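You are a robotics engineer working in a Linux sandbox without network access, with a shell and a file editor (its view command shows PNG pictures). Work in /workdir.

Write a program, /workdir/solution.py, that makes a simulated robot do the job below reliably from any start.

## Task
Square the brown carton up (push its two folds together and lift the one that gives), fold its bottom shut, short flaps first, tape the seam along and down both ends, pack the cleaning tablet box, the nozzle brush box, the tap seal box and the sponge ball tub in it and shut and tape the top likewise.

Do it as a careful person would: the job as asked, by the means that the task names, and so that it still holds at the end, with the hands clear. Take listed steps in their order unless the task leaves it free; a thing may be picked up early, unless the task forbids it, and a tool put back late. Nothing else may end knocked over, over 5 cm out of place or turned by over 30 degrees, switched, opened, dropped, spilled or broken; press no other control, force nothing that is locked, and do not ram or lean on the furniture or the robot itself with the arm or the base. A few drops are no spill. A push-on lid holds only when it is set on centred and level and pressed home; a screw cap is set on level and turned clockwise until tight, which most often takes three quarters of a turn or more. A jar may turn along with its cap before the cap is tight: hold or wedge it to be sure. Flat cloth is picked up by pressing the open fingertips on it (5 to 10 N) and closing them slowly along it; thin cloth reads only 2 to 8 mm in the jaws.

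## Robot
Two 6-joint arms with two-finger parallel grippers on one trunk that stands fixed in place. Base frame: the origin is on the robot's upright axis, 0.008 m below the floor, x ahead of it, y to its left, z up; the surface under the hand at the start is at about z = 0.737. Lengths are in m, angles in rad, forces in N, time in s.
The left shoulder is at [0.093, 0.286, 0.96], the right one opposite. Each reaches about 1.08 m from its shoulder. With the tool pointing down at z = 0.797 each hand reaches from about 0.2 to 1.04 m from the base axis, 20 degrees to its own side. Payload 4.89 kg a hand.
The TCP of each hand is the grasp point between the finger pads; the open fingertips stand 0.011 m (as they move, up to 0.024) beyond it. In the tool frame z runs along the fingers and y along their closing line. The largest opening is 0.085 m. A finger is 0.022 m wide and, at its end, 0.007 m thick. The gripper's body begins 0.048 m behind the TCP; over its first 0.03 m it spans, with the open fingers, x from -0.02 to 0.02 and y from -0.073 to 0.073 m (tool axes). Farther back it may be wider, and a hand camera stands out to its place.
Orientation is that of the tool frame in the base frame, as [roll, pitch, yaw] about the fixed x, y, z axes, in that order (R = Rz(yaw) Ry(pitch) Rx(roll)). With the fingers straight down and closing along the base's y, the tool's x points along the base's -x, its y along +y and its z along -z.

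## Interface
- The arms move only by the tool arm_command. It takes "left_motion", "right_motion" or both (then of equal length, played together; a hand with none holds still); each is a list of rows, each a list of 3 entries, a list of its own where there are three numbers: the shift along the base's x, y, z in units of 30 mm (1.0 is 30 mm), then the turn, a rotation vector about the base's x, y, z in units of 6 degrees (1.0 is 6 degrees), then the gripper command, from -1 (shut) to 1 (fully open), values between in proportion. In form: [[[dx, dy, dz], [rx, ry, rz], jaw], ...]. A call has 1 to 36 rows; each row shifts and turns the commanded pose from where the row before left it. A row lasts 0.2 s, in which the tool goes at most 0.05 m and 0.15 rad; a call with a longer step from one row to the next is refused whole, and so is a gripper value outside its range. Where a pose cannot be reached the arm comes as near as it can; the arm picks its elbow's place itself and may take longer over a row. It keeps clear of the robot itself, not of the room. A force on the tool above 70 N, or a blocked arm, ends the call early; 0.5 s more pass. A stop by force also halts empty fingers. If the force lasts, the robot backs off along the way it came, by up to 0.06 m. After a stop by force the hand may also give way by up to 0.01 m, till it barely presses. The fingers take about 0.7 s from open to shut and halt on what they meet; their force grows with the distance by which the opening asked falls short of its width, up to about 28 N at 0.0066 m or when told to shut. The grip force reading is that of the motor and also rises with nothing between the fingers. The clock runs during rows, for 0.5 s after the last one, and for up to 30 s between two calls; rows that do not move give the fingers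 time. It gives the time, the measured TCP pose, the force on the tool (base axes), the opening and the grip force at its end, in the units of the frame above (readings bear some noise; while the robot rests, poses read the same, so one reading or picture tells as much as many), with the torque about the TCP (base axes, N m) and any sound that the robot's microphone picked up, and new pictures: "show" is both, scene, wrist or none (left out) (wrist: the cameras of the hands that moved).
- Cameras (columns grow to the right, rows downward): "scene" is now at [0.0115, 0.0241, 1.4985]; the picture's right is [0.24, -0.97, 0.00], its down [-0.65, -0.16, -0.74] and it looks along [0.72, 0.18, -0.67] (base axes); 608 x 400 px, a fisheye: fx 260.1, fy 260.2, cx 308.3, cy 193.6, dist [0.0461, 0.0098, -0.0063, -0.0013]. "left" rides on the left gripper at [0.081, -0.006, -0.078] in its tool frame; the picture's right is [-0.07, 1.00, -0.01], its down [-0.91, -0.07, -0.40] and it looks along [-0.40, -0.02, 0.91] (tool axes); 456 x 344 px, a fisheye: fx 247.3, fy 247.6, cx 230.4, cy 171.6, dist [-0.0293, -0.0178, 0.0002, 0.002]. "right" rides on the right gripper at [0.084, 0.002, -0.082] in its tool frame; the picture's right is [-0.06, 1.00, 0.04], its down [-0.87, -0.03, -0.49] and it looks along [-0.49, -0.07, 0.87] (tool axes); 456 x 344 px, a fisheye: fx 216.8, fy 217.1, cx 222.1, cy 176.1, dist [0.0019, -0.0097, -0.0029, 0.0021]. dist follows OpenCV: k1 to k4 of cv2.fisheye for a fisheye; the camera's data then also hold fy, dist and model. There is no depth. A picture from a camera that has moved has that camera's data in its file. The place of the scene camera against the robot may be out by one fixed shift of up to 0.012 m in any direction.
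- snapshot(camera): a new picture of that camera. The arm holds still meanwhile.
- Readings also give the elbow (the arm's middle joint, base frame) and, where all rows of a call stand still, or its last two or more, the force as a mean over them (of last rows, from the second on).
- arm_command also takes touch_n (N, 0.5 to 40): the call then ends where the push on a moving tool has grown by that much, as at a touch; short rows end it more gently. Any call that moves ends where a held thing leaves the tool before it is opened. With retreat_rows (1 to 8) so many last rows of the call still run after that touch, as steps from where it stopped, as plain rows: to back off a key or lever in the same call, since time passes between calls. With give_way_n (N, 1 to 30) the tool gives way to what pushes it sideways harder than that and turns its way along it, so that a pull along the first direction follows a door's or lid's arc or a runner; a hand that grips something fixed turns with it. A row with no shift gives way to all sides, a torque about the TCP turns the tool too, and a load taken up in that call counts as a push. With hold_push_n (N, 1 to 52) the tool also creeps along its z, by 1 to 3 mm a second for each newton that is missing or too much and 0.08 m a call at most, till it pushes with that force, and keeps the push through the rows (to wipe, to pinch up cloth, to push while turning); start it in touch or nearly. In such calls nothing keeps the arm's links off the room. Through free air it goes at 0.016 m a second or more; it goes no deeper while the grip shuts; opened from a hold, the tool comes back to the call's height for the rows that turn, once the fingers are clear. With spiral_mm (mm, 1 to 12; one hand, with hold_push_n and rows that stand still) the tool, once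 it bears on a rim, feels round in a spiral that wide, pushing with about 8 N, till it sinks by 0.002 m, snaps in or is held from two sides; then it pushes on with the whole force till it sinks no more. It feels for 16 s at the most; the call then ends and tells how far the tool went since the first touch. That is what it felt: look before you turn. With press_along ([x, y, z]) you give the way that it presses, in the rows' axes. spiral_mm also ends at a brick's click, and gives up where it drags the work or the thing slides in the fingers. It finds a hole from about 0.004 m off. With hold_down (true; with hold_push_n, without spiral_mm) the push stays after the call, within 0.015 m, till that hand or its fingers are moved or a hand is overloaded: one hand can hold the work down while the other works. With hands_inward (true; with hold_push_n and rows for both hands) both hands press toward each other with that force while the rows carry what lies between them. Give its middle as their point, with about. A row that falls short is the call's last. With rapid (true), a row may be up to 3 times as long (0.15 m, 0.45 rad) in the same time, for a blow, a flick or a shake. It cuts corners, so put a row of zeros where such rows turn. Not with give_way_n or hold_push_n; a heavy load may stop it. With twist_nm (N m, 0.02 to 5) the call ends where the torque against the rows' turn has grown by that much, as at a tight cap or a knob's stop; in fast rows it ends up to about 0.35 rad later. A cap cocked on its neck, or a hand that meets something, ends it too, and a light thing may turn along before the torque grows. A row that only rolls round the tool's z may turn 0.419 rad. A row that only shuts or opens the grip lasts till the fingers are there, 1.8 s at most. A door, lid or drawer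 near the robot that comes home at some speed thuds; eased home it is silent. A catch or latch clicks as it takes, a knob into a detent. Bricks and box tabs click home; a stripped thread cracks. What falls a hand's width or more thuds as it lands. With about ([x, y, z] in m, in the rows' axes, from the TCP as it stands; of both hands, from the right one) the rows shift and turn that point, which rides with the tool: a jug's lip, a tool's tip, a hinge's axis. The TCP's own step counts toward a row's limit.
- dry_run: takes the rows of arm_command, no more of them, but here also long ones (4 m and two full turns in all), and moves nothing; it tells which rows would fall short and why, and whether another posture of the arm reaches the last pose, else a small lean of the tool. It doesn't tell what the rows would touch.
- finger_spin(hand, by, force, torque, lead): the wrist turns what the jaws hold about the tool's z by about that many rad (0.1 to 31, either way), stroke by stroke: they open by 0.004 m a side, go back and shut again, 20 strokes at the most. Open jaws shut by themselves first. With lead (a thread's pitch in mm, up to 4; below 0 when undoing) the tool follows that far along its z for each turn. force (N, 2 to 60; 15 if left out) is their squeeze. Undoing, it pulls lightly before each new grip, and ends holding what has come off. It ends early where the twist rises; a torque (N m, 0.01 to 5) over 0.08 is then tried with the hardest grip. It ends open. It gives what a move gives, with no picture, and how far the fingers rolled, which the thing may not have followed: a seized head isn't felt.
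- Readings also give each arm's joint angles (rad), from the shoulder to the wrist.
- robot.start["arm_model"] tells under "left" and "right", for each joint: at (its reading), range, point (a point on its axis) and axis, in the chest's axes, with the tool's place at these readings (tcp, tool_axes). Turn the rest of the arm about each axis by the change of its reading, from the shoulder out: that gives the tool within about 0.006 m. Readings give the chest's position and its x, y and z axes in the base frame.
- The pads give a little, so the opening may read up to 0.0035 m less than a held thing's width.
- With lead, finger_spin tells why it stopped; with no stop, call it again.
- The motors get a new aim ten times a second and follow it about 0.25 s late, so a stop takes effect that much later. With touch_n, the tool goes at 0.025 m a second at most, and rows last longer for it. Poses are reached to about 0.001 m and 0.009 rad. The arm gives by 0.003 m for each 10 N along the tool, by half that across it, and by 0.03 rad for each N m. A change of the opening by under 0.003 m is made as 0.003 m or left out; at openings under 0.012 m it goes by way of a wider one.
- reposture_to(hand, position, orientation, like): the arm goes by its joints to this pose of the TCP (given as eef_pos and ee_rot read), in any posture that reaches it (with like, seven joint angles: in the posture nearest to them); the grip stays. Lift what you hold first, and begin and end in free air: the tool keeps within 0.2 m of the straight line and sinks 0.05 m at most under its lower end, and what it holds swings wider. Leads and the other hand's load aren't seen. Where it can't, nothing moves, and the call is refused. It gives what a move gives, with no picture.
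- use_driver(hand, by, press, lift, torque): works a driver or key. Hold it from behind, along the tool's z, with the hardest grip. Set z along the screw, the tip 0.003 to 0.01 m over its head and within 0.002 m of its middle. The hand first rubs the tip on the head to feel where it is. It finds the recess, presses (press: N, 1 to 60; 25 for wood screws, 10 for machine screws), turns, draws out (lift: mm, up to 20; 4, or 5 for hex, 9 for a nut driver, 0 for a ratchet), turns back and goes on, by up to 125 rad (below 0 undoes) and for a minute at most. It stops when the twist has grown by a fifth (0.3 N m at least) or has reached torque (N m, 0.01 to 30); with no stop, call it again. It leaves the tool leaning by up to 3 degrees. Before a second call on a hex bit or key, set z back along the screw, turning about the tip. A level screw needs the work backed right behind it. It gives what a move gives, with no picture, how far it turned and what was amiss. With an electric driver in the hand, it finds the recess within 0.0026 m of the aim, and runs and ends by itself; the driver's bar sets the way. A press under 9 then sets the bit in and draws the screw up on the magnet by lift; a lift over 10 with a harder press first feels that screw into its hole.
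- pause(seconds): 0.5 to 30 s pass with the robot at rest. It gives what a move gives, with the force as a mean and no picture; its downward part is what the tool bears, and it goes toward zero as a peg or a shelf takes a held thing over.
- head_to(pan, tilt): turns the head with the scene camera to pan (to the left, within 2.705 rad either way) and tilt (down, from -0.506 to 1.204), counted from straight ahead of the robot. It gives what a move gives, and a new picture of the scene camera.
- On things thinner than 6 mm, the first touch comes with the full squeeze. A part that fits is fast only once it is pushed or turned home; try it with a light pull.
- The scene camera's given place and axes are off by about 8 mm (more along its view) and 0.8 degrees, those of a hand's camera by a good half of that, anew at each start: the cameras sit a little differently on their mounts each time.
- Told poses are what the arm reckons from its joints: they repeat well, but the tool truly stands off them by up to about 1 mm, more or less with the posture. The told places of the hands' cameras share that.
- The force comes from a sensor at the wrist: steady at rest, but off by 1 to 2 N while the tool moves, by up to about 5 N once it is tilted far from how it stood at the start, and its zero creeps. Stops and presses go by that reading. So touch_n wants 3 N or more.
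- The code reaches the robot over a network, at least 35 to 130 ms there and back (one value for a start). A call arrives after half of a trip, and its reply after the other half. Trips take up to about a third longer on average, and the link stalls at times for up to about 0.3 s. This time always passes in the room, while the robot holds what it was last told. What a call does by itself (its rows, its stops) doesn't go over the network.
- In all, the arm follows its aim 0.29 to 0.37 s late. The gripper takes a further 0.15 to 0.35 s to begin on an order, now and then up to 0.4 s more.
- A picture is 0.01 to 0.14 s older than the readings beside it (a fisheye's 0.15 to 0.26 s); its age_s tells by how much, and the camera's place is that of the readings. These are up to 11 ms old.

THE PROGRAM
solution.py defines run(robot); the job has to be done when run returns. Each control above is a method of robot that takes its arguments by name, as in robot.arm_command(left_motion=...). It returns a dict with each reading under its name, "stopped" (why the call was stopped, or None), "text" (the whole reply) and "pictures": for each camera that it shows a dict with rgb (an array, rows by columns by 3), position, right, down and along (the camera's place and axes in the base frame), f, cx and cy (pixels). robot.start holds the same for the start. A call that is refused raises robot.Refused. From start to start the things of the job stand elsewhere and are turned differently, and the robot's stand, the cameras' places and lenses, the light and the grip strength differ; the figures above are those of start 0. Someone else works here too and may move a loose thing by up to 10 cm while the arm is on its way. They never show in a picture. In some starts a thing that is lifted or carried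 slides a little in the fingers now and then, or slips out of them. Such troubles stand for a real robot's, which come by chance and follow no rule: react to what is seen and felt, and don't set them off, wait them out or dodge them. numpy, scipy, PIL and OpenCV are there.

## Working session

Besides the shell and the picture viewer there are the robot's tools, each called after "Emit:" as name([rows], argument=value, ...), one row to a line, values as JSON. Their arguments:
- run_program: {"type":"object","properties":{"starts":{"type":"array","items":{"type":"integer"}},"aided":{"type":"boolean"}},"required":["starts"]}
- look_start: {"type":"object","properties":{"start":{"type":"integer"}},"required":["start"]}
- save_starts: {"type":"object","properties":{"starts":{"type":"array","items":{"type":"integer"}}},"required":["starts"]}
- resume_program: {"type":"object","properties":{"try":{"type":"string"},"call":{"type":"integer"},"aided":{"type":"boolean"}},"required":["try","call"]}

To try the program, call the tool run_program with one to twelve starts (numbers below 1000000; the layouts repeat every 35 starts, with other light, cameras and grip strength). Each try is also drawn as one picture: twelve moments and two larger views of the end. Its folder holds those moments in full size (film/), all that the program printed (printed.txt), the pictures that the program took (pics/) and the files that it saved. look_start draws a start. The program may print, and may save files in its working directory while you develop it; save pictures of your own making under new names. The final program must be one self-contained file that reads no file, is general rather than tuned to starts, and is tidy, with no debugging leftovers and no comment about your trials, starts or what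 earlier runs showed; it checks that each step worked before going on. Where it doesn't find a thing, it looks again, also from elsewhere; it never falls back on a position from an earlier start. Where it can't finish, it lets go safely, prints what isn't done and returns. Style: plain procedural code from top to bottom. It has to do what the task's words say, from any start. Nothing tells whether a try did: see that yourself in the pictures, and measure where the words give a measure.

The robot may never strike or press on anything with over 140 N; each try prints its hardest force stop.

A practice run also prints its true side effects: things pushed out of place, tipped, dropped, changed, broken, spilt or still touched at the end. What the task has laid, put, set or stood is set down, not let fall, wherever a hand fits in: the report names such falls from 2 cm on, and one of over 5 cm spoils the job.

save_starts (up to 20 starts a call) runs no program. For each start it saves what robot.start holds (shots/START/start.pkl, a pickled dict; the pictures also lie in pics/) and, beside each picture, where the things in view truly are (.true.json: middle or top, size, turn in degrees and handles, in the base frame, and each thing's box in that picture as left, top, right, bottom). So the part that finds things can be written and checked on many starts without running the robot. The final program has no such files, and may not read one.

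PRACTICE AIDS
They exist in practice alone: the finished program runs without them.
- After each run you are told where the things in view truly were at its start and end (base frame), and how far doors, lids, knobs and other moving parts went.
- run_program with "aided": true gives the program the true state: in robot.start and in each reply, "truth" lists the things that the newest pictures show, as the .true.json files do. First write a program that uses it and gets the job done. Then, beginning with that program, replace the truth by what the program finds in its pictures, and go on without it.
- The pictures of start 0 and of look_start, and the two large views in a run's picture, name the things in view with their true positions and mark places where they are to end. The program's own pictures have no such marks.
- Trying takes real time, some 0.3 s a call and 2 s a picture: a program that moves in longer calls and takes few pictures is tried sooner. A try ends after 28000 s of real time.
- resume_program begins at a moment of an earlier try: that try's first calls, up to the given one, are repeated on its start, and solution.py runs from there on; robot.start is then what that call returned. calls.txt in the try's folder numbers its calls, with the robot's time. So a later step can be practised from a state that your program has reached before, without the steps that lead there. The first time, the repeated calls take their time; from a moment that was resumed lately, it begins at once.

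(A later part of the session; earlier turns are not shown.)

Emit:
run_program(starts=[221,222,223,225,226,227,228,230,231,233,234,243])

```text
start 221: the program ran to its end; ended at 1572 s after 597 calls; force stops 1, the hardest at 81 N; side effects: none; picture: runs/101_start221/film.png
truly, at the start (base frame, m): cleaning tablet box middle [0.903, 0.098, 0.738], turned 63.0 degrees; brown carton inside top [0.736, -0.106, 0.801], turned -163.0 degrees; nozzle brush box middle [0.866, -0.037, 0.735], turned -81.0 degrees; tap seal box middle [0.792, 0.067, 0.735], turned -161.0 degrees; sponge ball tub middle [0.964, -0.162, 0.741], turned 85.0 degrees; red tape gun middle [0.455, -0.377, 0.752], turned -33.0 degrees; brown carton back wall middle [0.607, -0.193, 0.734], turned to 178.0 degrees (shut 90.0, open 0.0); brown carton back bottom flap middle [0.58, -0.108, 0.734], turned to 0.0 degrees (shut 90.0, open 0.0); brown carton back top flap middle [0.634, -0.278, 0.734], turned to 0.0 degrees (shut 90.0, open 0.0); brown carton left bottom flap middle [0.758, -0.057, 0.731], turned to 0.0 degrees (shut 90.0, open 0.0); brown carton front bottom flap middle [0.723, -0.063, 0.725], turned to 0.0 degrees (shut 90.0, open 0.0)
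truly, at the end (base frame, m): brown carton middle [0.64, -0.048, 0.775], turned 34.0 degrees
truly, parts that move: brown carton back wall turns from 90 (shut) to 0 (open) degrees: 178 at the start, 45.2 to 178 on the way, 89.7 at the end; brown carton back bottom flap turns from 90 (shut) to 0 (open) degrees: 0 at the start, -1.8 to 90.3 on the way, 90 at the end; brown carton back top flap turns from 90 (shut) to 0 (open) degrees: 0 at the start, -40.8 to 90.2 on the way, 90.2 at the end; brown carton left bottom flap turns from 90 (shut) to 0 (open) degrees: 0 at the start, 0 to 146.2 on the way, 89.7 at the end; brown carton front bottom flap turns from 90 (shut) to 0 (open) degrees: 0 at the start, 0 to 90.3 on the way, 90 at the end; brown carton left wall turns from 90 (shut) to 0 (open) degrees: 2 at the start, 2 to 134.8 on the way, 90.3 at the end; brown carton front top flap turns from 90 (shut) to 0 (open) degrees: 0 at the start, -40.2 to 91.9 on the way, 90.3 at the end; brown carton left top flap turns from 90 (shut) to 0 (open) degrees: 0 at the start, 0 to 114.4 on the way, 90 at the end
Trouble while packing the goods: the sponge ball tub has moved
Trouble while folding the top: a move was cut short: stopped in row 8 (left hand): the force on the tool passed its limit at 81 N (the readings are from after the stop) (hand on the other arm); the commanded pose is now the measured one
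The carton is packed and taped.

start 222: the program ran to its end; ended at 1422 s after 585 calls; force stops 0; side effects: none; picture: runs/101_start222/film.png
truly, at the start (base frame, m): brown carton middle [0.73, 0.052, 0.735], turned -76.0 degrees; cleaning tablet box middle [0.952, 0.109, 0.75], turned 25.0 degrees; brown carton inside top [0.686, 0.042, 0.812], turned -76.0 degrees; nozzle brush box middle [0.902, 0.208, 0.747], turned -31.0 degrees; tap seal box middle [0.894, 0.323, 0.747], turned 21.0 degrees; sponge ball tub middle [0.985, 0.306, 0.753], turned -20.0 degrees; brown carton back bottom flap middle [0.68, -0.115, 0.745], turned to 0.0 degrees (shut 90.0, open 0.0); red tape gun middle [0.6, -0.266, 0.763], turned -25.0 degrees; brown carton back wall middle [0.766, -0.093, 0.745], turned to 178.0 degrees (shut 90.0, open 0.0); brown carton front bottom flap middle [0.644, 0.031, 0.735], turned to 0.0 degrees (shut 90.0, open 0.0); brown carton left bottom flap middle [0.639, 0.066, 0.742], turned to 0.0 degrees (shut 90.0, open 0.0); brown carton left wall middle [0.721, 0.086, 0.742], turned to 2.0 degrees (shut 90.0, open 0.0); brown carton back top flap middle [0.852, -0.071, 0.745], turned to 0.0 degrees (shut 90.0, open 0.0); brown carton front top flap middle [0.816, 0.074, 0.735], turned to 0.0 degrees (shut 90.0, open 0.0); brown carton left top flap middle [0.804, 0.107, 0.742], turned to 0.0 degrees (shut 90.0, open 0.0)
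truly, at the end (base frame, m): brown carton middle [0.785, -0.019, 0.786], turned -143.0 degrees; red tape gun middle [0.6, -0.265, 0.763], turned -25.0 degrees; brown carton right wall middle [0.65, -0.023, 0.786], turned to 90.6 degrees (shut 90.0, open 0.0); brown carton front top flap middle [0.762, 0.012, 0.837], turned to 90.3 degrees (shut 90.0, open 0.0); brown carton back top flap middle [0.717, 0.075, 0.837], turned to 90.3 degrees (shut 90.0, open 0.0); brown carton back wall middle [0.695, 0.106, 0.786], turned to 89.4 degrees (shut 90.0, open 0.0); brown carton left top flap middle [0.798, 0.088, 0.833], turned to 90.0 degrees (shut 90.0, open 0.0)
truly, parts that move: brown carton back bottom flap turns from 90 (shut) to 0 (open) degrees: 0 at the start, -1.9 to 90.3 on the way, 90 at the end; brown carton back wall turns from 90 (shut) to 0 (open) degrees: 178 at the start, 45 to 178 on the way, 89.4 at the end; brown carton front bottom flap turns from 90 (shut) to 0 (open) degrees: 0 at the start, 0 to 90.3 on the way, 90 at the end; brown carton left bottom flap turns from 90 (shut) to 0 (open) degrees: 0 at the start, 0 to 149.4 on the way, 89.7 at the end; brown carton left wall turns from 90 (shut) to 0 (open) degrees: 2 at the start, 2 to 135 on the way, 90.6 at the end; brown carton back top flap turns from 90 (shut) to 0 (open) degrees: 0 at the start, -39.5 to 91.5 on the way, 90.3 at the end; brown carton front top flap turns from 90 (shut) to 0 (open) degrees: 0 at the start, -42.7 to 90.3 on the way, 90.3 at the end; brown carton left top flap turns from 90 (shut) to 0 (open) degrees: 0 at the start, 0 to 113.6 on the way, 90 at the end
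Trouble while packing the goods: the left hand feels nothing where it should press
Trouble while packing the goods: the sponge ball tub has moved
The carton is packed and taped.

start 223: the program ran to its end; ended at 1407 s after 542 calls; force stops 0; side effects: none; picture: runs/101_start223/film.png
truly, at the start (base frame, m): cleaning tablet box middle [0.878, -0.068, 0.743], turned 65.0 degrees; brown carton inside top [0.664, -0.068, 0.806], turned -159.0 degrees; nozzle brush box middle [0.967, -0.009, 0.74], turned -47.0 degrees; tap seal box middle [0.989, -0.175, 0.74], turned -125.0 degrees; sponge ball tub middle [0.909, 0.086, 0.745], turned -42.0 degrees; brown carton left bottom flap middle [0.683, -0.018, 0.735], turned to 0.0 degrees (shut 90.0, open 0.0); red tape gun middle [0.462, -0.371, 0.756], turned -25.0 degrees; brown carton front bottom flap middle [0.649, -0.026, 0.729], turned to 0.0 degrees (shut 90.0, open 0.0); brown carton back wall middle [0.539, -0.162, 0.738], turned to 178.0 degrees (shut 90.0, open 0.0); brown carton back top flap middle [0.571, -0.245, 0.738], turned to 0.0 degrees (shut 90.0, open 0.0); brown carton back bottom flap middle [0.508, -0.079, 0.738], turned to 0.0 degrees (shut 90.0, open 0.0); brown carton left wall middle [0.713, -0.097, 0.735], turned to 2.0 degrees (shut 90.0, open 0.0)
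truly, at the end (base frame, m): 
truly, parts that move: brown carton left bottom flap turns from 90 (shut) to 0 (open) degrees: 0 at the start, 0 to 148.4 on the way, 89.7 at the end; brown carton front bottom flap turns from 90 (shut) to 0 (open) degrees: 0 at the start, 0 to 90.3 on the way, 90 at the end; brown carton back wall turns from 90 (shut) to 0 (open) degrees: 178 at the start, 45 to 178 on the way, 89.6 at the end; brown carton back top flap turns from 90 (shut) to 0 (open) degrees: 0 at the start, -39.6 to 91.1 on the way, 90.3 at the end; brown carton back bottom flap turns from 90 (shut) to 0 (open) degrees: 0 at the start, -1.9 to 90.3 on the way, 90 at the end; brown carton left wall turns from 90 (shut) to 0 (open) degrees: 2 at the start, 2 to 135 on the way, 90.4 at the end; brown carton front top flap turns from 90 (shut) to 0 (open) degrees: 0 at the start, -42 to 90.1 on the way, 90.1 at the end; brown carton left top flap turns from 90 (shut) to 0 (open) degrees: 0 at the start, 0 to 115.5 on the way, 90 at the end
The carton is packed and taped.

start 225: the program ran to its end; ended at 1433 s after 535 calls; force stops 0; side effects: none; picture: runs/101_start225/film.png
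truly, at the start (base frame, m): brown carton middle [0.659, 0.02, 0.726], turned -123.0 degrees; cleaning tablet box middle [0.756, 0.165, 0.74], turned 132.0 degrees; brown carton inside top [0.622, 0.045, 0.803], turned -123.0 degrees; nozzle brush box middle [0.878, 0.058, 0.737], turned 121.0 degrees; tap seal box middle [0.856, -0.13, 0.737], turned 156.0 degrees; sponge ball tub middle [0.936, 0.152, 0.742], turned 150.0 degrees; brown carton back bottom flap middle [0.503, -0.056, 0.735], turned to 0.0 degrees (shut 90.0, open 0.0); red tape gun middle [0.486, -0.339, 0.753], turned 4.0 degrees; brown carton back wall middle [0.577, -0.105, 0.735], turned to 178.0 degrees (shut 90.0, open 0.0); brown carton back top flap middle [0.651, -0.154, 0.735], turned to 0.0 degrees (shut 90.0, open 0.0); brown carton left bottom flap middle [0.607, 0.096, 0.733], turned to 0.0 degrees (shut 90.0, open 0.0); brown carton front bottom flap middle [0.585, 0.069, 0.726], turned to 0.0 degrees (shut 90.0, open 0.0); brown carton left wall middle [0.679, 0.05, 0.733], turned to 2.0 degrees (shut 90.0, open 0.0); brown carton left top flap middle [0.75, 0.003, 0.733], turned to 0.0 degrees (shut 90.0, open 0.0); brown carton front top flap middle [0.734, -0.029, 0.726], turned to 0.0 degrees (shut 90.0, open 0.0)
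truly, at the end (base frame, m): brown carton middle [0.618, 0.02, 0.777], turned 42.0 degrees
truly, parts that move: brown carton back bottom flap turns from 90 (shut) to 0 (open) degrees: 0 at the start, -1.8 to 90.3 on the way, 90 at the end; brown carton back wall turns from 90 (shut) to 0 (open) degrees: 178 at the start, 46 to 178 on the way, 89.2 at the end; brown carton back top flap turns from 90 (shut) to 0 (open) degrees: 0 at the start, -41.3 to 90.3 on the way, 90.3 at the end; brown carton left bottom flap turns from 90 (shut) to 0 (open) degrees: 0 at the start, 0 to 149 on the way, 89.7 at the end; brown carton front bottom flap turns from 90 (shut) to 0 (open) degrees: 0 at the start, 0 to 90.3 on the way, 90 at the end; brown carton left wall turns from 90 (shut) to 0 (open) degrees: 2 at the start, 2 to 134 on the way, 90.8 at the end; brown carton left top flap turns from 90 (shut) to 0 (open) degrees: 0 at the start, 0 to 114.4 on the way, 90 at the end; brown carton front top flap turns from 90 (shut) to 0 (open) degrees: 0 at the start, -39.8 to 91.6 on the way, 90.3 at the end
Trouble while packing the goods: the left hand has missed the sponge ball tub
Trouble while packing the goods: the sponge ball tub has moved
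The carton is packed and taped.

start 226: the program ran to its end; ended at 1414 s after 545 calls; force stops 0; side effects: none; picture: runs/101_start226/film.png
truly, at the start (base frame, m): cleaning tablet box middle [0.896, 0.233, 0.747], turned -147.0 degrees; brown carton inside top [0.73, 0.002, 0.81], turned -166.0 degrees; nozzle brush box middle [0.873, 0.071, 0.744], turned 131.0 degrees; tap seal box middle [1.011, 0.059, 0.744], turned -23.0 degrees; sponge ball tub middle [0.808, 0.198, 0.75], turned 57.0 degrees; red tape gun middle [0.544, -0.27, 0.76], turned -67.0 degrees; brown carton back top flap middle [0.616, -0.164, 0.742], turned to 0.0 degrees (shut 90.0, open 0.0); brown carton back wall middle [0.595, -0.077, 0.742], turned to 178.0 degrees (shut 90.0, open 0.0); brown carton back bottom flap middle [0.574, 0.009, 0.742], turned to 0.0 degrees (shut 90.0, open 0.0); brown carton front top flap middle [0.762, -0.127, 0.733], turned to 0.0 degrees (shut 90.0, open 0.0); brown carton left top flap middle [0.795, -0.115, 0.739], turned to 0.0 degrees (shut 90.0, open 0.0); brown carton left wall middle [0.775, -0.033, 0.739], turned to 2.0 degrees (shut 90.0, open 0.0); brown carton front bottom flap middle [0.719, 0.045, 0.733], turned to 0.0 degrees (shut 90.0, open 0.0); brown carton left bottom flap middle [0.754, 0.05, 0.739], turned to 0.0 degrees (shut 90.0, open 0.0)
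truly, at the end (base frame, m): brown carton middle [0.713, 0.05, 0.784], turned 35.0 degrees; red tape gun middle [0.547, -0.27, 0.76], turned -67.0 degrees
truly, parts that move: brown carton back top flap turns from 90 (shut) to 0 (open) degrees: 0 at the start, -42 to 90.3 on the way, 90.3 at the end; brown carton back wall turns from 90 (shut) to 0 (open) degrees: 178 at the start, 45.1 to 178 on the way, 90.5 at the end; brown carton back bottom flap turns from 90 (shut) to 0 (open) degrees: 0 at the start, -1.9 to 90.3 on the way, 90 at the end; brown carton front top flap turns from 90 (shut) to 0 (open) degrees: 0 at the start, -41.3 to 91.5 on the way, 90.3 at the end; brown carton left top flap turns from 90 (shut) to 0 (open) degrees: 0 at the start, 0 to 110.6 on the way, 90 at the end; brown carton left wall turns from 90 (shut) to 0 (open) degrees: 2 at the start, 2 to 134.9 on the way, 89.5 at the end; brown carton front bottom flap turns from 90 (shut) to 0 (open) degrees: 0 at the start, 0 to 90.3 on the way, 90 at the end; brown carton left bottom flap turns from 90 (shut) to 0 (open) degrees: 0 at the start, 0 to 149.3 on the way, 89.7 at the end
The carton is packed and taped.

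start 227: the program ran to its end; ended at 1259 s after 508 calls; force stops 0; side effects: none; picture: runs/101_start227/film.png
truly, at the start (base frame, m): brown carton middle [0.674, -0.139, 0.73], turned -64.0 degrees; cleaning tablet box middle [0.776, 0.07, 0.745], turned 36.0 degrees; brown carton inside top [0.634, -0.158, 0.807], turned -64.0 degrees; nozzle brush box middle [0.852, -0.055, 0.742], turned 92.0 degrees; tap seal box middle [0.927, 0.072, 0.742], turned -96.0 degrees; sponge ball tub middle [0.96, -0.012, 0.746], turned -84.0 degrees; red tape gun middle [0.456, -0.294, 0.757], turned -93.0 degrees; brown carton left bottom flap middle [0.582, -0.144, 0.736], turned to 0.0 degrees (shut 90.0, open 0.0); brown carton front bottom flap middle [0.594, -0.178, 0.73], turned to 0.0 degrees (shut 90.0, open 0.0); brown carton back bottom flap middle [0.66, -0.312, 0.739], turned to 0.0 degrees (shut 90.0, open 0.0); brown carton left top flap middle [0.734, -0.07, 0.736], turned to 0.0 degrees (shut 90.0, open 0.0); brown carton left wall middle [0.658, -0.107, 0.736], turned to 2.0 degrees (shut 90.0, open 0.0); brown carton front top flap middle [0.753, -0.099, 0.73], turned to 0.0 degrees (shut 90.0, open 0.0); brown carton back wall middle [0.74, -0.273, 0.739], turned to 178.0 degrees (shut 90.0, open 0.0)
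truly, at the end (base frame, m): brown carton middle [0.617, -0.167, 0.781], turned -146.0 degrees; cleaning tablet box middle [0.605, -0.083, 0.752], turned 33.0 degrees; brown carton inside top [0.575, -0.104, 0.736], turned -146.0 degrees; nozzle brush box middle [0.604, -0.083, 0.782], turned 33.0 degrees; tap seal box middle [0.867, 0.062, 0.742], turned -98.0 degrees; sponge ball tub middle [0.96, -0.012, 0.746], turned -84.0 degrees; brown carton left wall middle [0.667, -0.042, 0.781], turned to 89.4 degrees (shut 90.0, open 0.0); brown carton left top flap middle [0.667, -0.042, 0.866], turned to 0.0 degrees (shut 90.0, open 0.0); brown carton left bottom flap middle [0.635, -0.063, 0.734], turned to 89.9 degrees (shut 90.0, open 0.0); brown carton front top flap middle [0.625, -0.179, 0.867], turned to -21.2 degrees (shut 90.0, open 0.0); brown carton front bottom flap middle [0.596, -0.136, 0.73], turned to 90.2 degrees (shut 90.0, open 0.0); brown carton back wall middle [0.531, -0.04, 0.781], turned to 90.6 degrees (shut 90.0, open 0.0); brown carton back bottom flap middle [0.552, -0.072, 0.73], turned to 90.2 degrees (shut 90.0, open 0.0); brown carton back top flap middle [0.523, -0.029, 0.867], turned to -21.0 degrees (shut 90.0, open 0.0); brown carton right bottom flap middle [0.512, -0.144, 0.734], turned to 89.9 degrees (shut 90.0, open 0.0); brown carton right top flap middle [0.481, -0.166, 0.866], turned to 0.4 degrees (shut 90.0, open 0.0)
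truly, parts that move: brown carton left bottom flap turns from 90 (shut) to 0 (open) degrees: 0 at the start, 0 to 148.5 on the way, 89.9 at the end; brown carton front bottom flap turns from 90 (shut) to 0 (open) degrees: 0 at the start, 0 to 90.3 on the way, 90.2 at the end; brown carton back bottom flap turns from 90 (shut) to 0 (open) degrees: 0 at the start, -1.8 to 90.4 on the way, 90.2 at the end; brown carton left top flap turns from 90 (shut) to 0 (open) degrees: 0 at the start, 0 to 0 on the way, 0 at the end; brown carton left wall turns from 90 (shut) to 0 (open) degrees: 2 at the start, 2 to 135 on the way, 89.4 at the end; brown carton front top flap turns from 90 (shut) to 0 (open) degrees: 0 at the start, -41.5 to 1 on the way, -21.2 at the end; brown carton back wall turns from 90 (shut) to 0 (open) degrees: 178 at the start, 45 to 178 on the way, 90.6 at the end; brown carton back top flap turns from 90 (shut) to 0 (open) degrees: 0 at the start, -41.1 to 1.4 on the way, -21 at the end
Trouble while packing the goods: something is in the way of the tap seal box
Trouble while packing the goods: something is in the way of the tap seal box
Trouble while packing the goods: something is in the way of the tap seal box
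Trouble while packing the goods: something is in the way of the tap seal box
Trouble while packing the goods: something is in the way of the tap seal box
Trouble while packing the goods: something is in the way of the tap seal box
Not done: packing the goods, folding the top, taping the top, putting the tape gun back, taking the hands away

start 228: the program ran to its end; ended at 1363 s after 525 calls; force stops 0; side effects: none; picture: runs/101_start228/film.png
truly, at the start (base frame, m): brown carton middle [0.67, -0.171, 0.742], turned -130.0 degrees; cleaning tablet box middle [0.922, -0.106, 0.756], turned -157.0 degrees; brown carton inside top [0.636, -0.143, 0.818], turned -130.0 degrees; nozzle brush box middle [0.913, -0.183, 0.753], turned -164.0 degrees; tap seal box middle [0.826, -0.028, 0.753], turned -164.0 degrees; sponge ball tub middle [0.921, 0.09, 0.758], turned -49.0 degrees; red tape gun middle [0.434, -0.408, 0.769], turned -47.0 degrees; brown carton back bottom flap middle [0.505, -0.229, 0.751], turned to 0.0 degrees (shut 90.0, open 0.0); brown carton back wall middle [0.574, -0.286, 0.751], turned to 178.0 degrees (shut 90.0, open 0.0); brown carton left bottom flap middle [0.627, -0.09, 0.748], turned to 0.0 degrees (shut 90.0, open 0.0); brown carton back top flap middle [0.642, -0.343, 0.751], turned to 0.0 degrees (shut 90.0, open 0.0); brown carton front bottom flap middle [0.602, -0.114, 0.742], turned to 0.0 degrees (shut 90.0, open 0.0); brown carton left wall middle [0.692, -0.144, 0.748], turned to 2.0 degrees (shut 90.0, open 0.0); brown carton front top flap middle [0.738, -0.228, 0.742], turned to 0.0 degrees (shut 90.0, open 0.0); brown carton left top flap middle [0.757, -0.199, 0.748], turned to 0.0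 degrees (shut 90.0, open 0.0)
truly, at the end (base frame, m): brown carton middle [0.7, -0.213, 0.792], turned -148.0 degrees
truly, parts that move: brown carton back bottom flap turns from 90 (shut) to 0 (open) degrees: 0 at the start, -1.9 to 90.3 on the way, 90 at the end; brown carton back wall turns from 90 (shut) to 0 (open) degrees: 178 at the start, 45.2 to 178 on the way, 89.8 at the end; brown carton left bottom flap turns from 90 (shut) to 0 (open) degrees: 0 at the start, 0 to 148.7 on the way, 89.7 at the end; brown carton back top flap turns from 90 (shut) to 0 (open) degrees: 0 at the start, -40 to 91.6 on the way, 90.3 at the end; brown carton front bottom flap turns from 90 (shut) to 0 (open) degrees: 0 at the start, 0 to 90.3 on the way, 90 at the end; brown carton left wall turns from 90 (shut) to 0 (open) degrees: 2 at the start, 2 to 134.8 on the way, 90.2 at the end; brown carton front top flap turns from 90 (shut) to 0 (open) degrees: 0 at the start, -41.6 to 90.3 on the way, 90.3 at the end; brown carton left top flap turns from 90 (shut) to 0 (open) degrees: 0 at the start, 0 to 116.3 on the way, 90 at the end
The carton is packed and taped.

start 230: the program ran to its end; ended at 1502 s after 587 calls; force stops 2, the hardest at 88 N; side effects: none; picture: runs/101_start230/film.png
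truly, at the start (base frame, m): cleaning tablet box middle [0.881, -0.156, 0.741], turned -123.0 degrees; brown carton inside top [0.583, -0.052, 0.804], turned -131.0 degrees; nozzle brush box middle [0.819, 0.012, 0.738], turned -54.0 degrees; tap seal box middle [0.917, 0.136, 0.738], turned -63.0 degrees; sponge ball tub middle [0.956, 0.02, 0.743], turned 44.0 degrees; brown carton back top flap middle [0.584, -0.253, 0.736], turned to 0.0 degrees (shut 90.0, open 0.0); red tape gun middle [0.477, -0.411, 0.754], turned -35.0 degrees; brown carton back wall middle [0.518, -0.194, 0.736], turned to 178.0 degrees (shut 90.0, open 0.0); brown carton left bottom flap middle [0.576, 0.001, 0.733], turned to 0.0 degrees (shut 90.0, open 0.0); brown carton front top flap middle [0.683, -0.14, 0.727], turned to 0.0 degrees (shut 90.0, open 0.0); brown carton left wall middle [0.64, -0.055, 0.733], turned to 2.0 degrees (shut 90.0, open 0.0); brown carton front bottom flap middle [0.55, -0.023, 0.727], turned to 0.0 degrees (shut 90.0, open 0.0); brown carton left top flap middle [0.704, -0.111, 0.733], turned to 0.0 degrees (shut 90.0, open 0.0); brown carton back bottom flap middle [0.451, -0.136, 0.736], turned to 0.0 degrees (shut 90.0, open 0.0); carton leaflet middle [0.919, -0.39, 0.858], turned -126.0 degrees
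truly, at the end (base frame, m): brown carton middle [0.582, -0.198, 0.778], turned -146.0 degrees; cleaning tablet box middle [0.57, -0.116, 0.748], turned -146.0 degrees; nozzle brush box middle [0.566, -0.119, 0.775], turned -147.0 degrees; tap seal box middle [0.481, -0.172, 0.745], turned -146.0 degrees; sponge ball tub middle [0.483, -0.173, 0.775], turned -52.0 degrees; brown carton left top flap middle [0.601, -0.094, 0.827], turned to 85.4 degrees (shut 90.0, open 0.0); brown carton right top flap middle [0.477, -0.175, 0.827], turned to 86.7 degrees (shut 90.0, open 0.0); brown carton front top flap middle [0.59, -0.209, 0.864], turned to -20.5 degrees (shut 90.0, open 0.0); brown carton back top flap middle [0.51, -0.092, 0.857], turned to 41.2 degrees (shut 90.0, open 0.0); brown carton left wall middle [0.632, -0.073, 0.778], turned to 89.4 degrees (shut 90.0, open 0.0); brown carton right wall middle [0.446, -0.196, 0.778], turned to 89.4 degrees (shut 90.0, open 0.0); brown carton back wall middle [0.496, -0.071, 0.778], turned to 90.6 degrees (shut 90.0, open 0.0); brown carton left bottom flap middle [0.601, -0.094, 0.731], turned to 89.7 degrees (shut 90.0, open 0.0); brown carton right bottom flap middle [0.477, -0.175, 0.731], turned to 89.7 degrees (shut 90.0, open 0.0); red tape gun middle [0.307, -0.288, 0.754], turned -87.0 degrees; carton leaflet middle [0.919, -0.39, 0.858], turned -126.0 degrees
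truly, parts that move: brown carton back top flap turns from 90 (shut) to 0 (open) degrees: 0 at the start, -38.1 to 85.7 on the way, 41.2 at the end; brown carton back wall turns from 90 (shut) to 0 (open) degrees: 178 at the start, 45.1 to 178 on the way, 90.6 at the end; brown carton left bottom flap turns from 90 (shut) to 0 (open) degrees: 0 at the start, 0 to 147.9 on the way, 89.7 at the end; brown carton front top flap turns from 90 (shut) to 0 (open) degrees: 0 at the start, -40.5 to 0.8 on the way, -20.5 at the end; brown carton left wall turns from 90 (shut) to 0 (open) degrees: 2 at the start, 2 to 134.9 on the way, 89.4 at the end; brown carton front bottom flap turns from 90 (shut) to 0 (open) degrees: 0 at the start, 0 to 90.3 on the way, 90.1 at the end; brown carton left top flap turns from 90 (shut) to 0 (open) degrees: 0 at the start, 0 to 114.2 on the way, 85.4 at the end; brown carton back bottom flap turns from 90 (shut) to 0 (open) degrees: 0 at the start, -1.9 to 90.3 on the way, 90.1 at the end
Trouble while folding the top: a move was cut short: stopped in row 8 (right hand): the force on the tool passed its limit at 88 N (the readings are from after the stop) (hand on the other arm); the commanded pose is now the measured one
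Trouble while folding the top: a move was cut short: stopped in row 9 (right hand): the force on the tool passed its limit at 75 N (the readings are from after the stop) (hand on the other arm); the commanded pose is now the measured one
Trouble while folding the top: the carton has moved
Trouble while folding the top: a flap has not stayed folded
Trouble while folding the top: a flap has not stayed folded
Trouble while folding the top: a flap has not stayed folded
Not done: folding the top, taping the top, putting the tape gun back, taking the hands away

start 231: the program ran to its end; ended at 1564 s after 590 calls; force stops 0; side effects: none; picture: runs/101_start231/film.png
truly, at the start (base frame, m): cleaning tablet box middle [0.858, 0.214, 0.741], turned -130.0 degrees; brown carton inside top [0.671, 0.03, 0.802], turned -133.0 degrees; nozzle brush box middle [0.873, 0.027, 0.738], turned -43.0 degrees; tap seal box middle [0.985, 0.091, 0.738], turned 88.0 degrees; sponge ball tub middle [0.902, 0.127, 0.742], turned -151.0 degrees; brown carton back top flap middle [0.667, -0.171, 0.735], turned to 0.0 degrees (shut 90.0, open 0.0); brown carton back wall middle [0.602, -0.11, 0.735], turned to 178.0 degrees (shut 90.0, open 0.0); carton leaflet middle [0.918, -0.336, 0.856], turned -137.0 degrees; brown carton front top flap middle [0.769, -0.061, 0.726], turned to 0.0 degrees (shut 90.0, open 0.0); red tape gun middle [0.439, -0.276, 0.753], turned -41.0 degrees; brown carton back bottom flap middle [0.537, -0.05, 0.735], turned to 0.0 degrees (shut 90.0, open 0.0); brown carton left top flap middle [0.79, -0.033, 0.732], turned to 0.0 degrees (shut 90.0, open 0.0); brown carton left wall middle [0.728, 0.025, 0.732], turned to 2.0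 degrees (shut 90.0, open 0.0); brown carton front bottom flap middle [0.639, 0.06, 0.726], turned to 0.0 degrees (shut 90.0, open 0.0); brown carton left bottom flap middle [0.665, 0.083, 0.732], turned to 0.0 degrees (shut 90.0, open 0.0)
truly, at the end (base frame, m): brown carton middle [0.708, -0.088, 0.776], turned -140.0 degrees; red tape gun middle [0.44, -0.277, 0.753], turned -40.0 degrees; brown carton right wall middle [0.573, -0.101, 0.776], turned to 90.0 degrees (shut 90.0, open 0.0); brown carton right top flap middle [0.603, -0.076, 0.823], turned to 90.0 degrees (shut 90.0, open 0.0); brown carton back top flap middle [0.635, 0.001, 0.827], turned to 90.3 degrees (shut 90.0, open 0.0); brown carton front top flap middle [0.684, -0.059, 0.827], turned to 90.3 degrees (shut 90.0, open 0.0); brown carton back wall middle [0.61, 0.03, 0.776], turned to 90.0 degrees (shut 90.0, open 0.0); brown carton left top flap middle [0.716, 0.018, 0.823], turned to 90.0 degrees (shut 90.0, open 0.0)
truly, parts that move: brown carton back top flap turns from 90 (shut) to 0 (open) degrees: 0 at the start, -38.6 to 90.7 on the way, 90.3 at the end; brown carton back wall turns from 90 (shut) to 0 (open) degrees: 178 at the start, 45 to 178 on the way, 90 at the end; brown carton front top flap turns from 90 (shut) to 0 (open) degrees: 0 at the start, -43.3 to 90.3 on the way, 90.3 at the end; brown carton back bottom flap turns from 90 (shut) to 0 (open) degrees: 0 at the start, -2.5 to 90.4 on the way, 90 at the end; brown carton left top flap turns from 90 (shut) to 0 (open) degrees: 0 at the start, 0 to 111.8 on the way, 90 at the end; brown carton left wall turns from 90 (shut) to 0 (open) degrees: 2 at the start, 2 to 135 on the way, 90 at the end; brown carton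 front bottom flap turns from 90 (shut) to 0 (open) degrees: 0 at the start, 0 to 90.4 on the way, 90 at the end; brown carton left bottom flap turns from 90 (shut) to 0 (open) degrees: 0 at the start, 0 to 149.7 on the way, 89.7 at the end
Trouble while packing the goods: something is in the way of the tap seal box
Trouble while packing the goods: the sponge ball tub has moved
The carton is packed and taped.

start 233: the program ran to its end; ended at 1561 s after 593 calls; force stops 1, the hardest at 84 N; side effects: none; picture: runs/101_start233/film.png
truly, at the start (base frame, m): cleaning tablet box middle [0.989, -0.002, 0.738], turned -75.0 degrees; brown carton inside top [0.705, -0.044, 0.801], turned -126.0 degrees; nozzle brush box middle [0.864, 0.096, 0.735], turned 175.0 degrees; tap seal box middle [0.746, 0.159, 0.735], turned -99.0 degrees; sponge ball tub middle [0.916, 0.178, 0.742], turned -109.0 degrees; red tape gun middle [0.537, -0.362, 0.752], turned -51.0 degrees; brown carton back bottom flap middle [0.58, -0.139, 0.734], turned to 0.0 degrees (shut 90.0, open 0.0); brown carton back wall middle [0.652, -0.191, 0.734], turned to 178.0 degrees (shut 90.0, open 0.0); brown carton left bottom flap middle [0.693, 0.008, 0.731], turned to 0.0 degrees (shut 90.0, open 0.0); brown carton front bottom flap middle [0.669, -0.018, 0.724], turned to 0.0 degrees (shut 90.0, open 0.0); brown carton back top flap middle [0.723, -0.244, 0.734], turned to 0.0 degrees (shut 90.0, open 0.0); brown carton left wall middle [0.761, -0.042, 0.731], turned to 2.0 degrees (shut 90.0, open 0.0)
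truly, at the end (base frame, m): brown carton middle [0.74, -0.118, 0.775], turned -145.0 degrees; red tape gun middle [0.539, -0.363, 0.752], turned -50.0 degrees
truly, parts that move: brown carton back bottom flap turns from 90 (shut) to 0 (open) degrees: 0 at the start, -1.8 to 90.3 on the way, 90 at the end; brown carton back wall turns from 90 (shut) to 0 (open) degrees: 178 at the start, 45 to 178 on the way, 91.1 at the end; brown carton left bottom flap turns from 90 (shut) to 0 (open) degrees: 0 at the start, 0 to 149.2 on the way, 89.7 at the end; brown carton front bottom flap turns from 90 (shut) to 0 (open) degrees: 0 at the start, 0 to 90.3 on the way, 90 at the end; brown carton back top flap turns from 90 (shut) to 0 (open) degrees: 0 at the start, -37.7 to 91.3 on the way, 90.3 at the end; brown carton left wall turns from 90 (shut) to 0 (open) degrees: 2 at the start, 2 to 135 on the way, 88.9 at the end; brown carton left top flap turns from 90 (shut) to 0 (open) degrees: 0 at the start, 0 to 115.9 on the way, 90 at the end; brown carton front top flap turns from 90 (shut) to 0 (open) degrees: 0 at the start, -43 to 90.3 on the way, 90.3 at the end
Trouble while folding the top: a move was cut short: stopped in row 7 (left hand): the force on the tool passed its limit at 84 N (the readings are from after the stop) (hand on the other arm); the commanded pose is now the measured one
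The carton is packed and taped.

start 234: the program ran to its end; ended at 1468 s after 523 calls; force stops 0; side effects: none; picture: runs/101_start234/film.png
truly, at the start (base frame, m): cleaning tablet box middle [0.763, 0.258, 0.75], turned 81.0 degrees; brown carton inside top [0.661, 0.12, 0.811], turned -133.0 degrees; nozzle brush box middle [0.877, 0.16, 0.746], turned -41.0 degrees; tap seal box middle [0.969, 0.215, 0.746], turned -133.0 degrees; sponge ball tub middle [0.887, 0.228, 0.75], turned 61.0 degrees; red tape gun middle [0.477, -0.25, 0.761], turned 11.0 degrees; brown carton left bottom flap middle [0.656, 0.173, 0.741], turned to 0.0 degrees (shut 90.0, open 0.0); brown carton back wall middle [0.591, -0.02, 0.743], turned to 178.0 degrees (shut 90.0, open 0.0); brown carton back top flap middle [0.655, -0.081, 0.743], turned to 0.0 degrees (shut 90.0, open 0.0); brown carton front bottom flap middle [0.629, 0.15, 0.734], turned to 0.0 degrees (shut 90.0, open 0.0); brown carton back bottom flap middle [0.526, 0.041, 0.743], turned to 0.0 degrees (shut 90.0, open 0.0); brown carton left wall middle [0.718, 0.115, 0.741], turned to 2.0 degrees (shut 90.0, open 0.0); brown carton front top flap middle [0.758, 0.028, 0.734], turned to 0.0 degrees (shut 90.0, open 0.0); brown carton left top flap middle [0.779, 0.056, 0.741], turned to 0.0 degrees (shut 90.0, open 0.0)
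truly, at the end (base frame, m): brown carton middle [0.721, -0.022, 0.785], turned -137.0 degrees; red tape gun middle [0.479, -0.251, 0.761], turned 11.0 degrees; brown carton right wall middle [0.587, -0.043, 0.785], turned to 89.7 degrees (shut 90.0, open 0.0); brown carton right top flap middle [0.614, -0.017, 0.832], turned to 90.0 degrees (shut 90.0, open 0.0); brown carton front top flap middle [0.695, 0.005, 0.835], turned to 90.3 degrees (shut 90.0, open 0.0); brown carton back top flap middle [0.641, 0.061, 0.835], turned to 90.3 degrees (shut 90.0, open 0.0); brown carton back bottom flap middle [0.641, 0.061, 0.734], turned to 90.0 degrees (shut 90.0, open 0.0); brown carton back wall middle [0.615, 0.089, 0.785], turned to 90.3 degrees (shut 90.0, open 0.0)
truly, parts that move: brown carton left bottom flap turns from 90 (shut) to 0 (open) degrees: 0 at the start, 0 to 148.6 on the way, 89.7 at the end; brown carton back wall turns from 90 (shut) to 0 (open) degrees: 178 at the start, 45 to 178 on the way, 90.3 at the end; brown carton back top flap turns from 90 (shut) to 0 (open) degrees: 0 at the start, -40.6 to 90.6 on the way, 90.3 at the end; brown carton front bottom flap turns from 90 (shut) to 0 (open) degrees: 0 at the start, 0 to 90.3 on the way, 90 at the end; brown carton back bottom flap turns from 90 (shut) to 0 (open) degrees: 0 at the start, -2.4 to 90.3 on the way, 90 at the end; brown carton left wall turns from 90 (shut) to 0 (open) degrees: 2 at the start, 2 to 135 on the way, 89.7 at the end; brown carton front top flap turns from 90 (shut) to 0 (open) degrees: 0 at the start, -40.9 to 90.3 on the way, 90.3 at the end; brown carton left top flap turns from 90 (shut) to 0 (open) degrees: 0 at the start, 0 to 112.1 on the way, 90 at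 the end
The carton is packed and taped.

start 243: the program ran to its end; ended at 1728 s after 613 calls; force stops 0; side effects: none; picture: runs/101_start243/film.png
truly, at the start (base frame, m): cleaning tablet box middle [0.806, 0.284, 0.738], turned 50.0 degrees; brown carton inside top [0.67, 0.084, 0.801], turned 180.0 degrees; nozzle brush box middle [0.92, 0.187, 0.735], turned 131.0 degrees; tap seal box middle [0.674, 0.333, 0.735], turned -86.0 degrees; sponge ball tub middle [0.729, 0.19, 0.74], turned -44.0 degrees; brown carton back top flap middle [0.52, -0.049, 0.734], turned to 0.0 degrees (shut 90.0, open 0.0); brown carton back wall middle [0.52, 0.04, 0.734], turned to 178.0 degrees (shut 90.0, open 0.0); brown carton front top flap middle [0.67, -0.049, 0.725], turned to 0.0 degrees (shut 90.0, open 0.0); red tape gun middle [0.378, -0.204, 0.752], turned -5.0 degrees; brown carton left top flap middle [0.705, -0.046, 0.731], turned to 0.0 degrees (shut 90.0, open 0.0); carton leaflet middle [0.798, -0.235, 0.856], turned -131.0 degrees; brown carton left wall middle [0.705, 0.039, 0.731], turned to 2.0 degrees (shut 90.0, open 0.0); brown carton back bottom flap middle [0.52, 0.128, 0.734], turned to 0.0 degrees (shut 90.0, open 0.0); brown carton front bottom flap middle [0.67, 0.128, 0.725], turned to 0.0 degrees (shut 90.0, open 0.0); brown carton left bottom flap middle [0.705, 0.124, 0.731], turned to 0.0 degrees (shut 90.0, open 0.0)
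truly, at the end (base frame, m): 
truly, parts that move: brown carton back top flap turns from 90 (shut) to 0 (open) degrees: 0 at the start, -40.4 to 91.5 on the way, 90.3 at the end; brown carton back wall turns from 90 (shut) to 0 (open) degrees: 178 at the start, 45 to 178 on the way, 88.9 at the end; brown carton front top flap turns from 90 (shut) to 0 (open) degrees: 0 at the start, -42.2 to 90.3 on the way, 90.3 at the end; brown carton left top flap turns from 90 (shut) to 0 (open) degrees: 0 at the start, 0 to 118.7 on the way, 90 at the end; brown carton left wall turns from 90 (shut) to 0 (open) degrees: 2 at the start, 2 to 135 on the way, 91.1 at the end; brown carton back bottom flap turns from 90 (shut) to 0 (open) degrees: 0 at the start, -2.2 to 90.3 on the way, 90 at the end; brown carton front bottom flap turns from 90 (shut) to 0 (open) degrees: 0 at the start, 0 to 90.3 on the way, 90 at the end; brown carton left bottom flap turns from 90 (shut) to 0 (open) degrees: 0 at the start, 0 to 146.9 on the way, 89.7 at the end
Trouble while putting the tape gun back: the gun does not lie where it should
Trouble while putting the tape gun back: the gun does not lie where it should
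The carton is packed and taped.
```

```bash
cd /workdir && for s in 221 230 233; do echo == $s; grep -n -B7 -A2 "passed its limit" runs/101_start$s/calls.txt | cut -c1-230; done; ls runs/101_start230 runs/101_start230/pics | head -20; head -3 runs/101_start230/calls.txt
```

```text
== 221
== 230
== 233
runs/101_start230:
calls.txt
film
film.png
pics
printed.txt
solution.py

runs/101_start230/pics:
000_left.json
000_left.png
000_right.json
000_right.png
000_scene.json
000_scene.png
002_scene.json
002_scene.png
003_scene.json
003_scene.png
005_scene.json
1 1.1 s pause
2 1.1 s snapshot
3 6.0 s head_to
```

```bash
cd /workdir && cat dev/hy.py; cat dev/pm.py; cat dev/mk.sh; cat dev/st.sh
```

```text
# vision-driven run that only logs against the truth
import traceback
LOOKS = [0]; STRICT = False; QUIET = .0125
def true_carton():
    K, th = true_K(); B = K @ shift(.075 * cos(th), 0, .0035 + .075 * sin(th)); f = now['shapes']['carton'].copy(); f[0] = th
    for i, k in enumerate('%s %s flap' % (w, e) for e in ('bottom', 'top') for w in ('left', 'right', 'front', 'back')):
        if k in TRUTH and TRUTH[k]['n'] == now['robot'].n: f[i + 1] = TRUTH[k]['now']
    return B, f
def off(a, b):
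    d, r = step_between(a, b); return '(%.0f %.0f %.0f|%.0f)' % (*(d * 1000), np.degrees(np.linalg.norm(r)))
_take = take_pictures
def take_pictures(*cameras):
    n0 = now['robot'].n; P = _take(*cameras); n = now['robot'].n
    for t in TRUTH.values():
        if t['n'] > n0: t['n'] = n
    LOOKS[0] += 1; f = sys._getframe(1)
    dump('look%03d.pkl' % LOOKS[0], what=f.f_locals.get('name', f.f_code.co_name), shapes=f.f_locals.get('shapes', ()), pose=f.f_locals.get('pose'), truth={k: t for k, t in TRUTH.items() if t['n'] == n}, by=' '.join(sys._getframe(i).f_code.co_name for i in (1, 2, 3)),
         pictures={p['camera']: dict({k: v for k, v in p.items() if k not in ('tones', 'balls')}, rgb=cv2.imencode('.png', p['rgb'])[1]) for p in P})
    return P
def versus(name, pose):
    try:
        if name == 'carton': P, f = true_carton(); e = np.abs(f - now['shapes'][name]).max()
        else:
            P = true_things({k: t for k, t in TRUTH.items() if t['n'] == now['robot'].n or name in GOODS or 'stand' not in now})[name][0]; e = 0
            if name == TUB or name == 'gun' and now['held']: P[:3, :3] = pose[:3, :3]
            if name in GOODS and P[:3, 0] @ pose[:3, 0] < 0: P = P @ turn(Z, 180)
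    except Exception: return ''
    return ('' if lies_near(P, pose, .004, 2.5) else ' ERR' + off(P, pose)) + (' fold%.0f' % e if e > 7 else '')
_track = track
def track(name, pictures, *a):
    old = now['things'].get(name); ok = _track(name, pictures, *a); msg = ''
    if ok and old and name != 'leaflet' and not lies_near(old[0], place_of(name), .012, 6): msg += ' moved' + off(old[0], place_of(name))
    if ok and len(pictures) > 1 and ('stand' in now or len(pictures) > 3): msg += versus(name, place_of(name))
    if msg or now['support'] < .5: print('  L%d %s %.2f%s' % (LOOKS[0], name[:3], now['support'], msg))
    return ok
_sot = see_off_table
def see_off_table(name, pose, hand):
    P = _sot(name, pose, hand); msg = '' if P is None else versus(name, P) + ('' if lies_near(P, pose, .005, 3) else ' slid' + off(pose, P))
    if msg or now['support'] < .5: print('  L%d off-table %s %.2f%s' % (LOOKS[0], name[:3], now['support'], msg))
    return P
_cal = calibrate
def calibrate(*a):
    try: _cal(*a)
    finally:
        s = sorted(map(tuple, now['support'])); now['support'] = 0
        if s[1][1] < .62 or s[1][0] - s[0][0] < .08: print('cal', *np.ravel(s), end=' ')
_see = see
def see(name, *shapes):
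    if np.size(now.get('support', 0)) > 2: print('  tape', *np.sort(now['support'])[[0, 1, 8]].round(2), 'rip', now['heard'].count('rip'), 'snap', now['heard'].count('snap')); now['heard'] = ''
    _see(name, *shapes)
_steps = steps
def steps():
    def wrapped(i, name, step):
        def f():
            now['reading'] = now['robot'].pause(seconds=.5)
            if i not in DONE: dump('s%d.pkl' % i, step=i); print('S%d@%d' % (i, now['robot'].n), end=' '); DONE.add(i)
            try: step()
            except Exception as e:
                print('[%d] L%d' % (now['robot'].n, LOOKS[0]), '/'.join(f.name for f in traceback.extract_tb(e.__traceback__)[1:]), end=' '); raise
            if i == 0: print('table %.4f' % now['table'][2, 3], end=' ')
        return name, f
    return [wrapped(i, *s) for i, s in enumerate(_steps())][FIRST[0]:globals().get('LAST', 99)]
DONE = set(); FIRST = [0]; _begin = begin
def begin(robot):
    _begin(Spy(robot))
    if 'STATE' in globals():
        import base64, zlib
        n, extra = pickle.loads(zlib.decompress(base64.b64decode(STATE))); n.pop('reading'); now.update({'doubt': 0, **n}); FIRST[0] = extra['step']
# pm.py RUN name... -> montage of pics (by index in the sorted list, or a:b ranges)
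import sys, glob, cv2, numpy as np, os
d = sorted(glob.glob('/workdir/runs/%s*' % sys.argv[1]))[0]; F = sorted(glob.glob(d + '/pics/*.png')); ims = []
if len(sys.argv) == 2: print(len(F), ' '.join('%d%s' % (i, os.path.basename(f).split('_')[1][0]) for i, f in enumerate(F))); sys.exit()
for a in sys.argv[2:]:
    for i in (range(*map(int, a.split(':'))) if ':' in a else [int(a)]):
        im = cv2.imread(F[i]); im = cv2.resize(im[60:300, 150:468] if 'scene' in F[i] else im, (380, 287), interpolation=cv2.INTER_AREA if 'scene' not in F[i] else cv2.INTER_CUBIC)
        cv2.putText(im, '%d%s' % (i % len(F), os.path.basename(F[i]).split('_')[1][0]), (4, 22), 0, .7, (255, 255, 0), 2); ims.append(im)
c = min(4, len(ims)); ims += [0 * ims[0]] * (-len(ims) % c)
cv2.imwrite('/workdir/dev/v.png', np.vstack([np.hstack(ims[i:i + c]) for i in range(0, len(ims), c)]))
#!/bin/bash
# usage: mk.sh exp.py  -> solution.py from core + debug + experiment
cd /workdir; cat src/[a-z]_*.py dev/dbg.py "$@" > solution.py; python3 -m py_compile solution.py
#!/bin/bash
# usage: st.sh run name -> dev/state.py and the call number to resume from
cd /workdir; python3 - "$@" <<'P'
import sys, glob, base64, zlib, pickle
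d = glob.glob('runs/%s*' % sys.argv[1])[0]; n, x = pickle.load(open(glob.glob(d + '/**/%s.pkl' % sys.argv[2], recursive=True)[0], 'rb'))
x.pop('pictures', 0); x.setdefault('step', int(sys.argv[3]) if len(sys.argv) > 3 else 0)
open('dev/state.py', 'w').write('STATE = %r\n' % base64.b64encode(zlib.compress(pickle.dumps((n, x)))).decode())
t = n['reading']['clock']
print(d, min((abs(float(l.split()[1]) - t), l) for l in open(d + '/calls.txt') if 'pause' in l)[1])
P
```

```bash
cd /workdir && for s in 221 230 233 227; do python3 dev/pm.py 101_start$s | cut -d' ' -f1,75-; done; python3 dev/pm.py 101_start230 -40:-24
```

```text
171 73l 74r 75l 76l 77s 78l 79s 80l 81r 82s 83l 84r 85s 86l 87s 88l 89s 90l 91r 92s 93l 94r 95s 96l 97s 98l 99l 100s 101l 102s 103l 104l 105s 106r 107s 108r 109s 110r 111r 112s 113r 114s 115r 116r 117s 118l 119r 120s 121l 122r 123s 124l 125r 126s 127l 128r 129s 130l 131r 132s 133l 134r 135s 136l 137r 138s 139l 140r 141s 142l 143r 144s 145l 146r 147s 148l 149l 150s 151l 152r 153s 154l 155r 156l 157l 158s 159l 160s 161l 162r 163s 164l 165r 166s 167l 168s 169l 170s
171 73s 74l 75r 76s 77l 78r 79s 80l 81s 82l 83s 84l 85r 86s 87l 88r 89s 90l 91s 92l 93s 94l 95s 96l 97l 98s 99r 100s 101r 102s 103r 104s 105r 106r 107s 108r 109s 110r 111r 112s 113l 114s 115l 116s 117r 118s 119r 120r 121s 122l 123r 124s 125l 126r 127s 128l 129r 130s 131l 132r 133s 134r 135s 136l 137r 138s 139l 140r 141s 142l 143r 144s 145l 146r 147s 148l 149r 150s 151l 152r 153s 154l 155r 156s 157l 158r 159s 160l 161r 162s 163l 164r 165s 166l 167r 168s 169l 170r
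171 73s 74l 75r 76s 77l 78r 79s 80r 81s 82r 83s 84l 85r 86s 87l 88r 89s 90l 91s 92l 93l 94s 95l 96s 97l 98s 99l 100s 101l 102l 103s 104l 105s 106l 107l 108s 109l 110s 111l 112s 113l 114s 115l 116l 117s 118l 119r 120s 121l 122r 123s 124l 125r 126s 127l 128r 129s 130l 131r 132s 133l 134r 135s 136l 137r 138s 139l 140r 141s 142l 143r 144s 145l 146r 147s 148l 149l 150s 151l 152r 153s 154l 155r 156r 157l 158s 159l 160s 161l 162r 163s 164l 165r 166s 167r 168s 169r 170s
127 73s 74l 75r 76s 77l 78r 79s 80l 81s 82l 83s 84l 85r 86s 87l 88r 89s 90r 91s 92r 93r 94s 95r 96s 97r 98r 99s 100l 101s 102l 103s 104l 105s 106l 107s 108l 109s 110l 111s 112l 113s 114l 115s 116l 117s 118l 119s 120l 121s 122l 123s 124l 125s 126l
```

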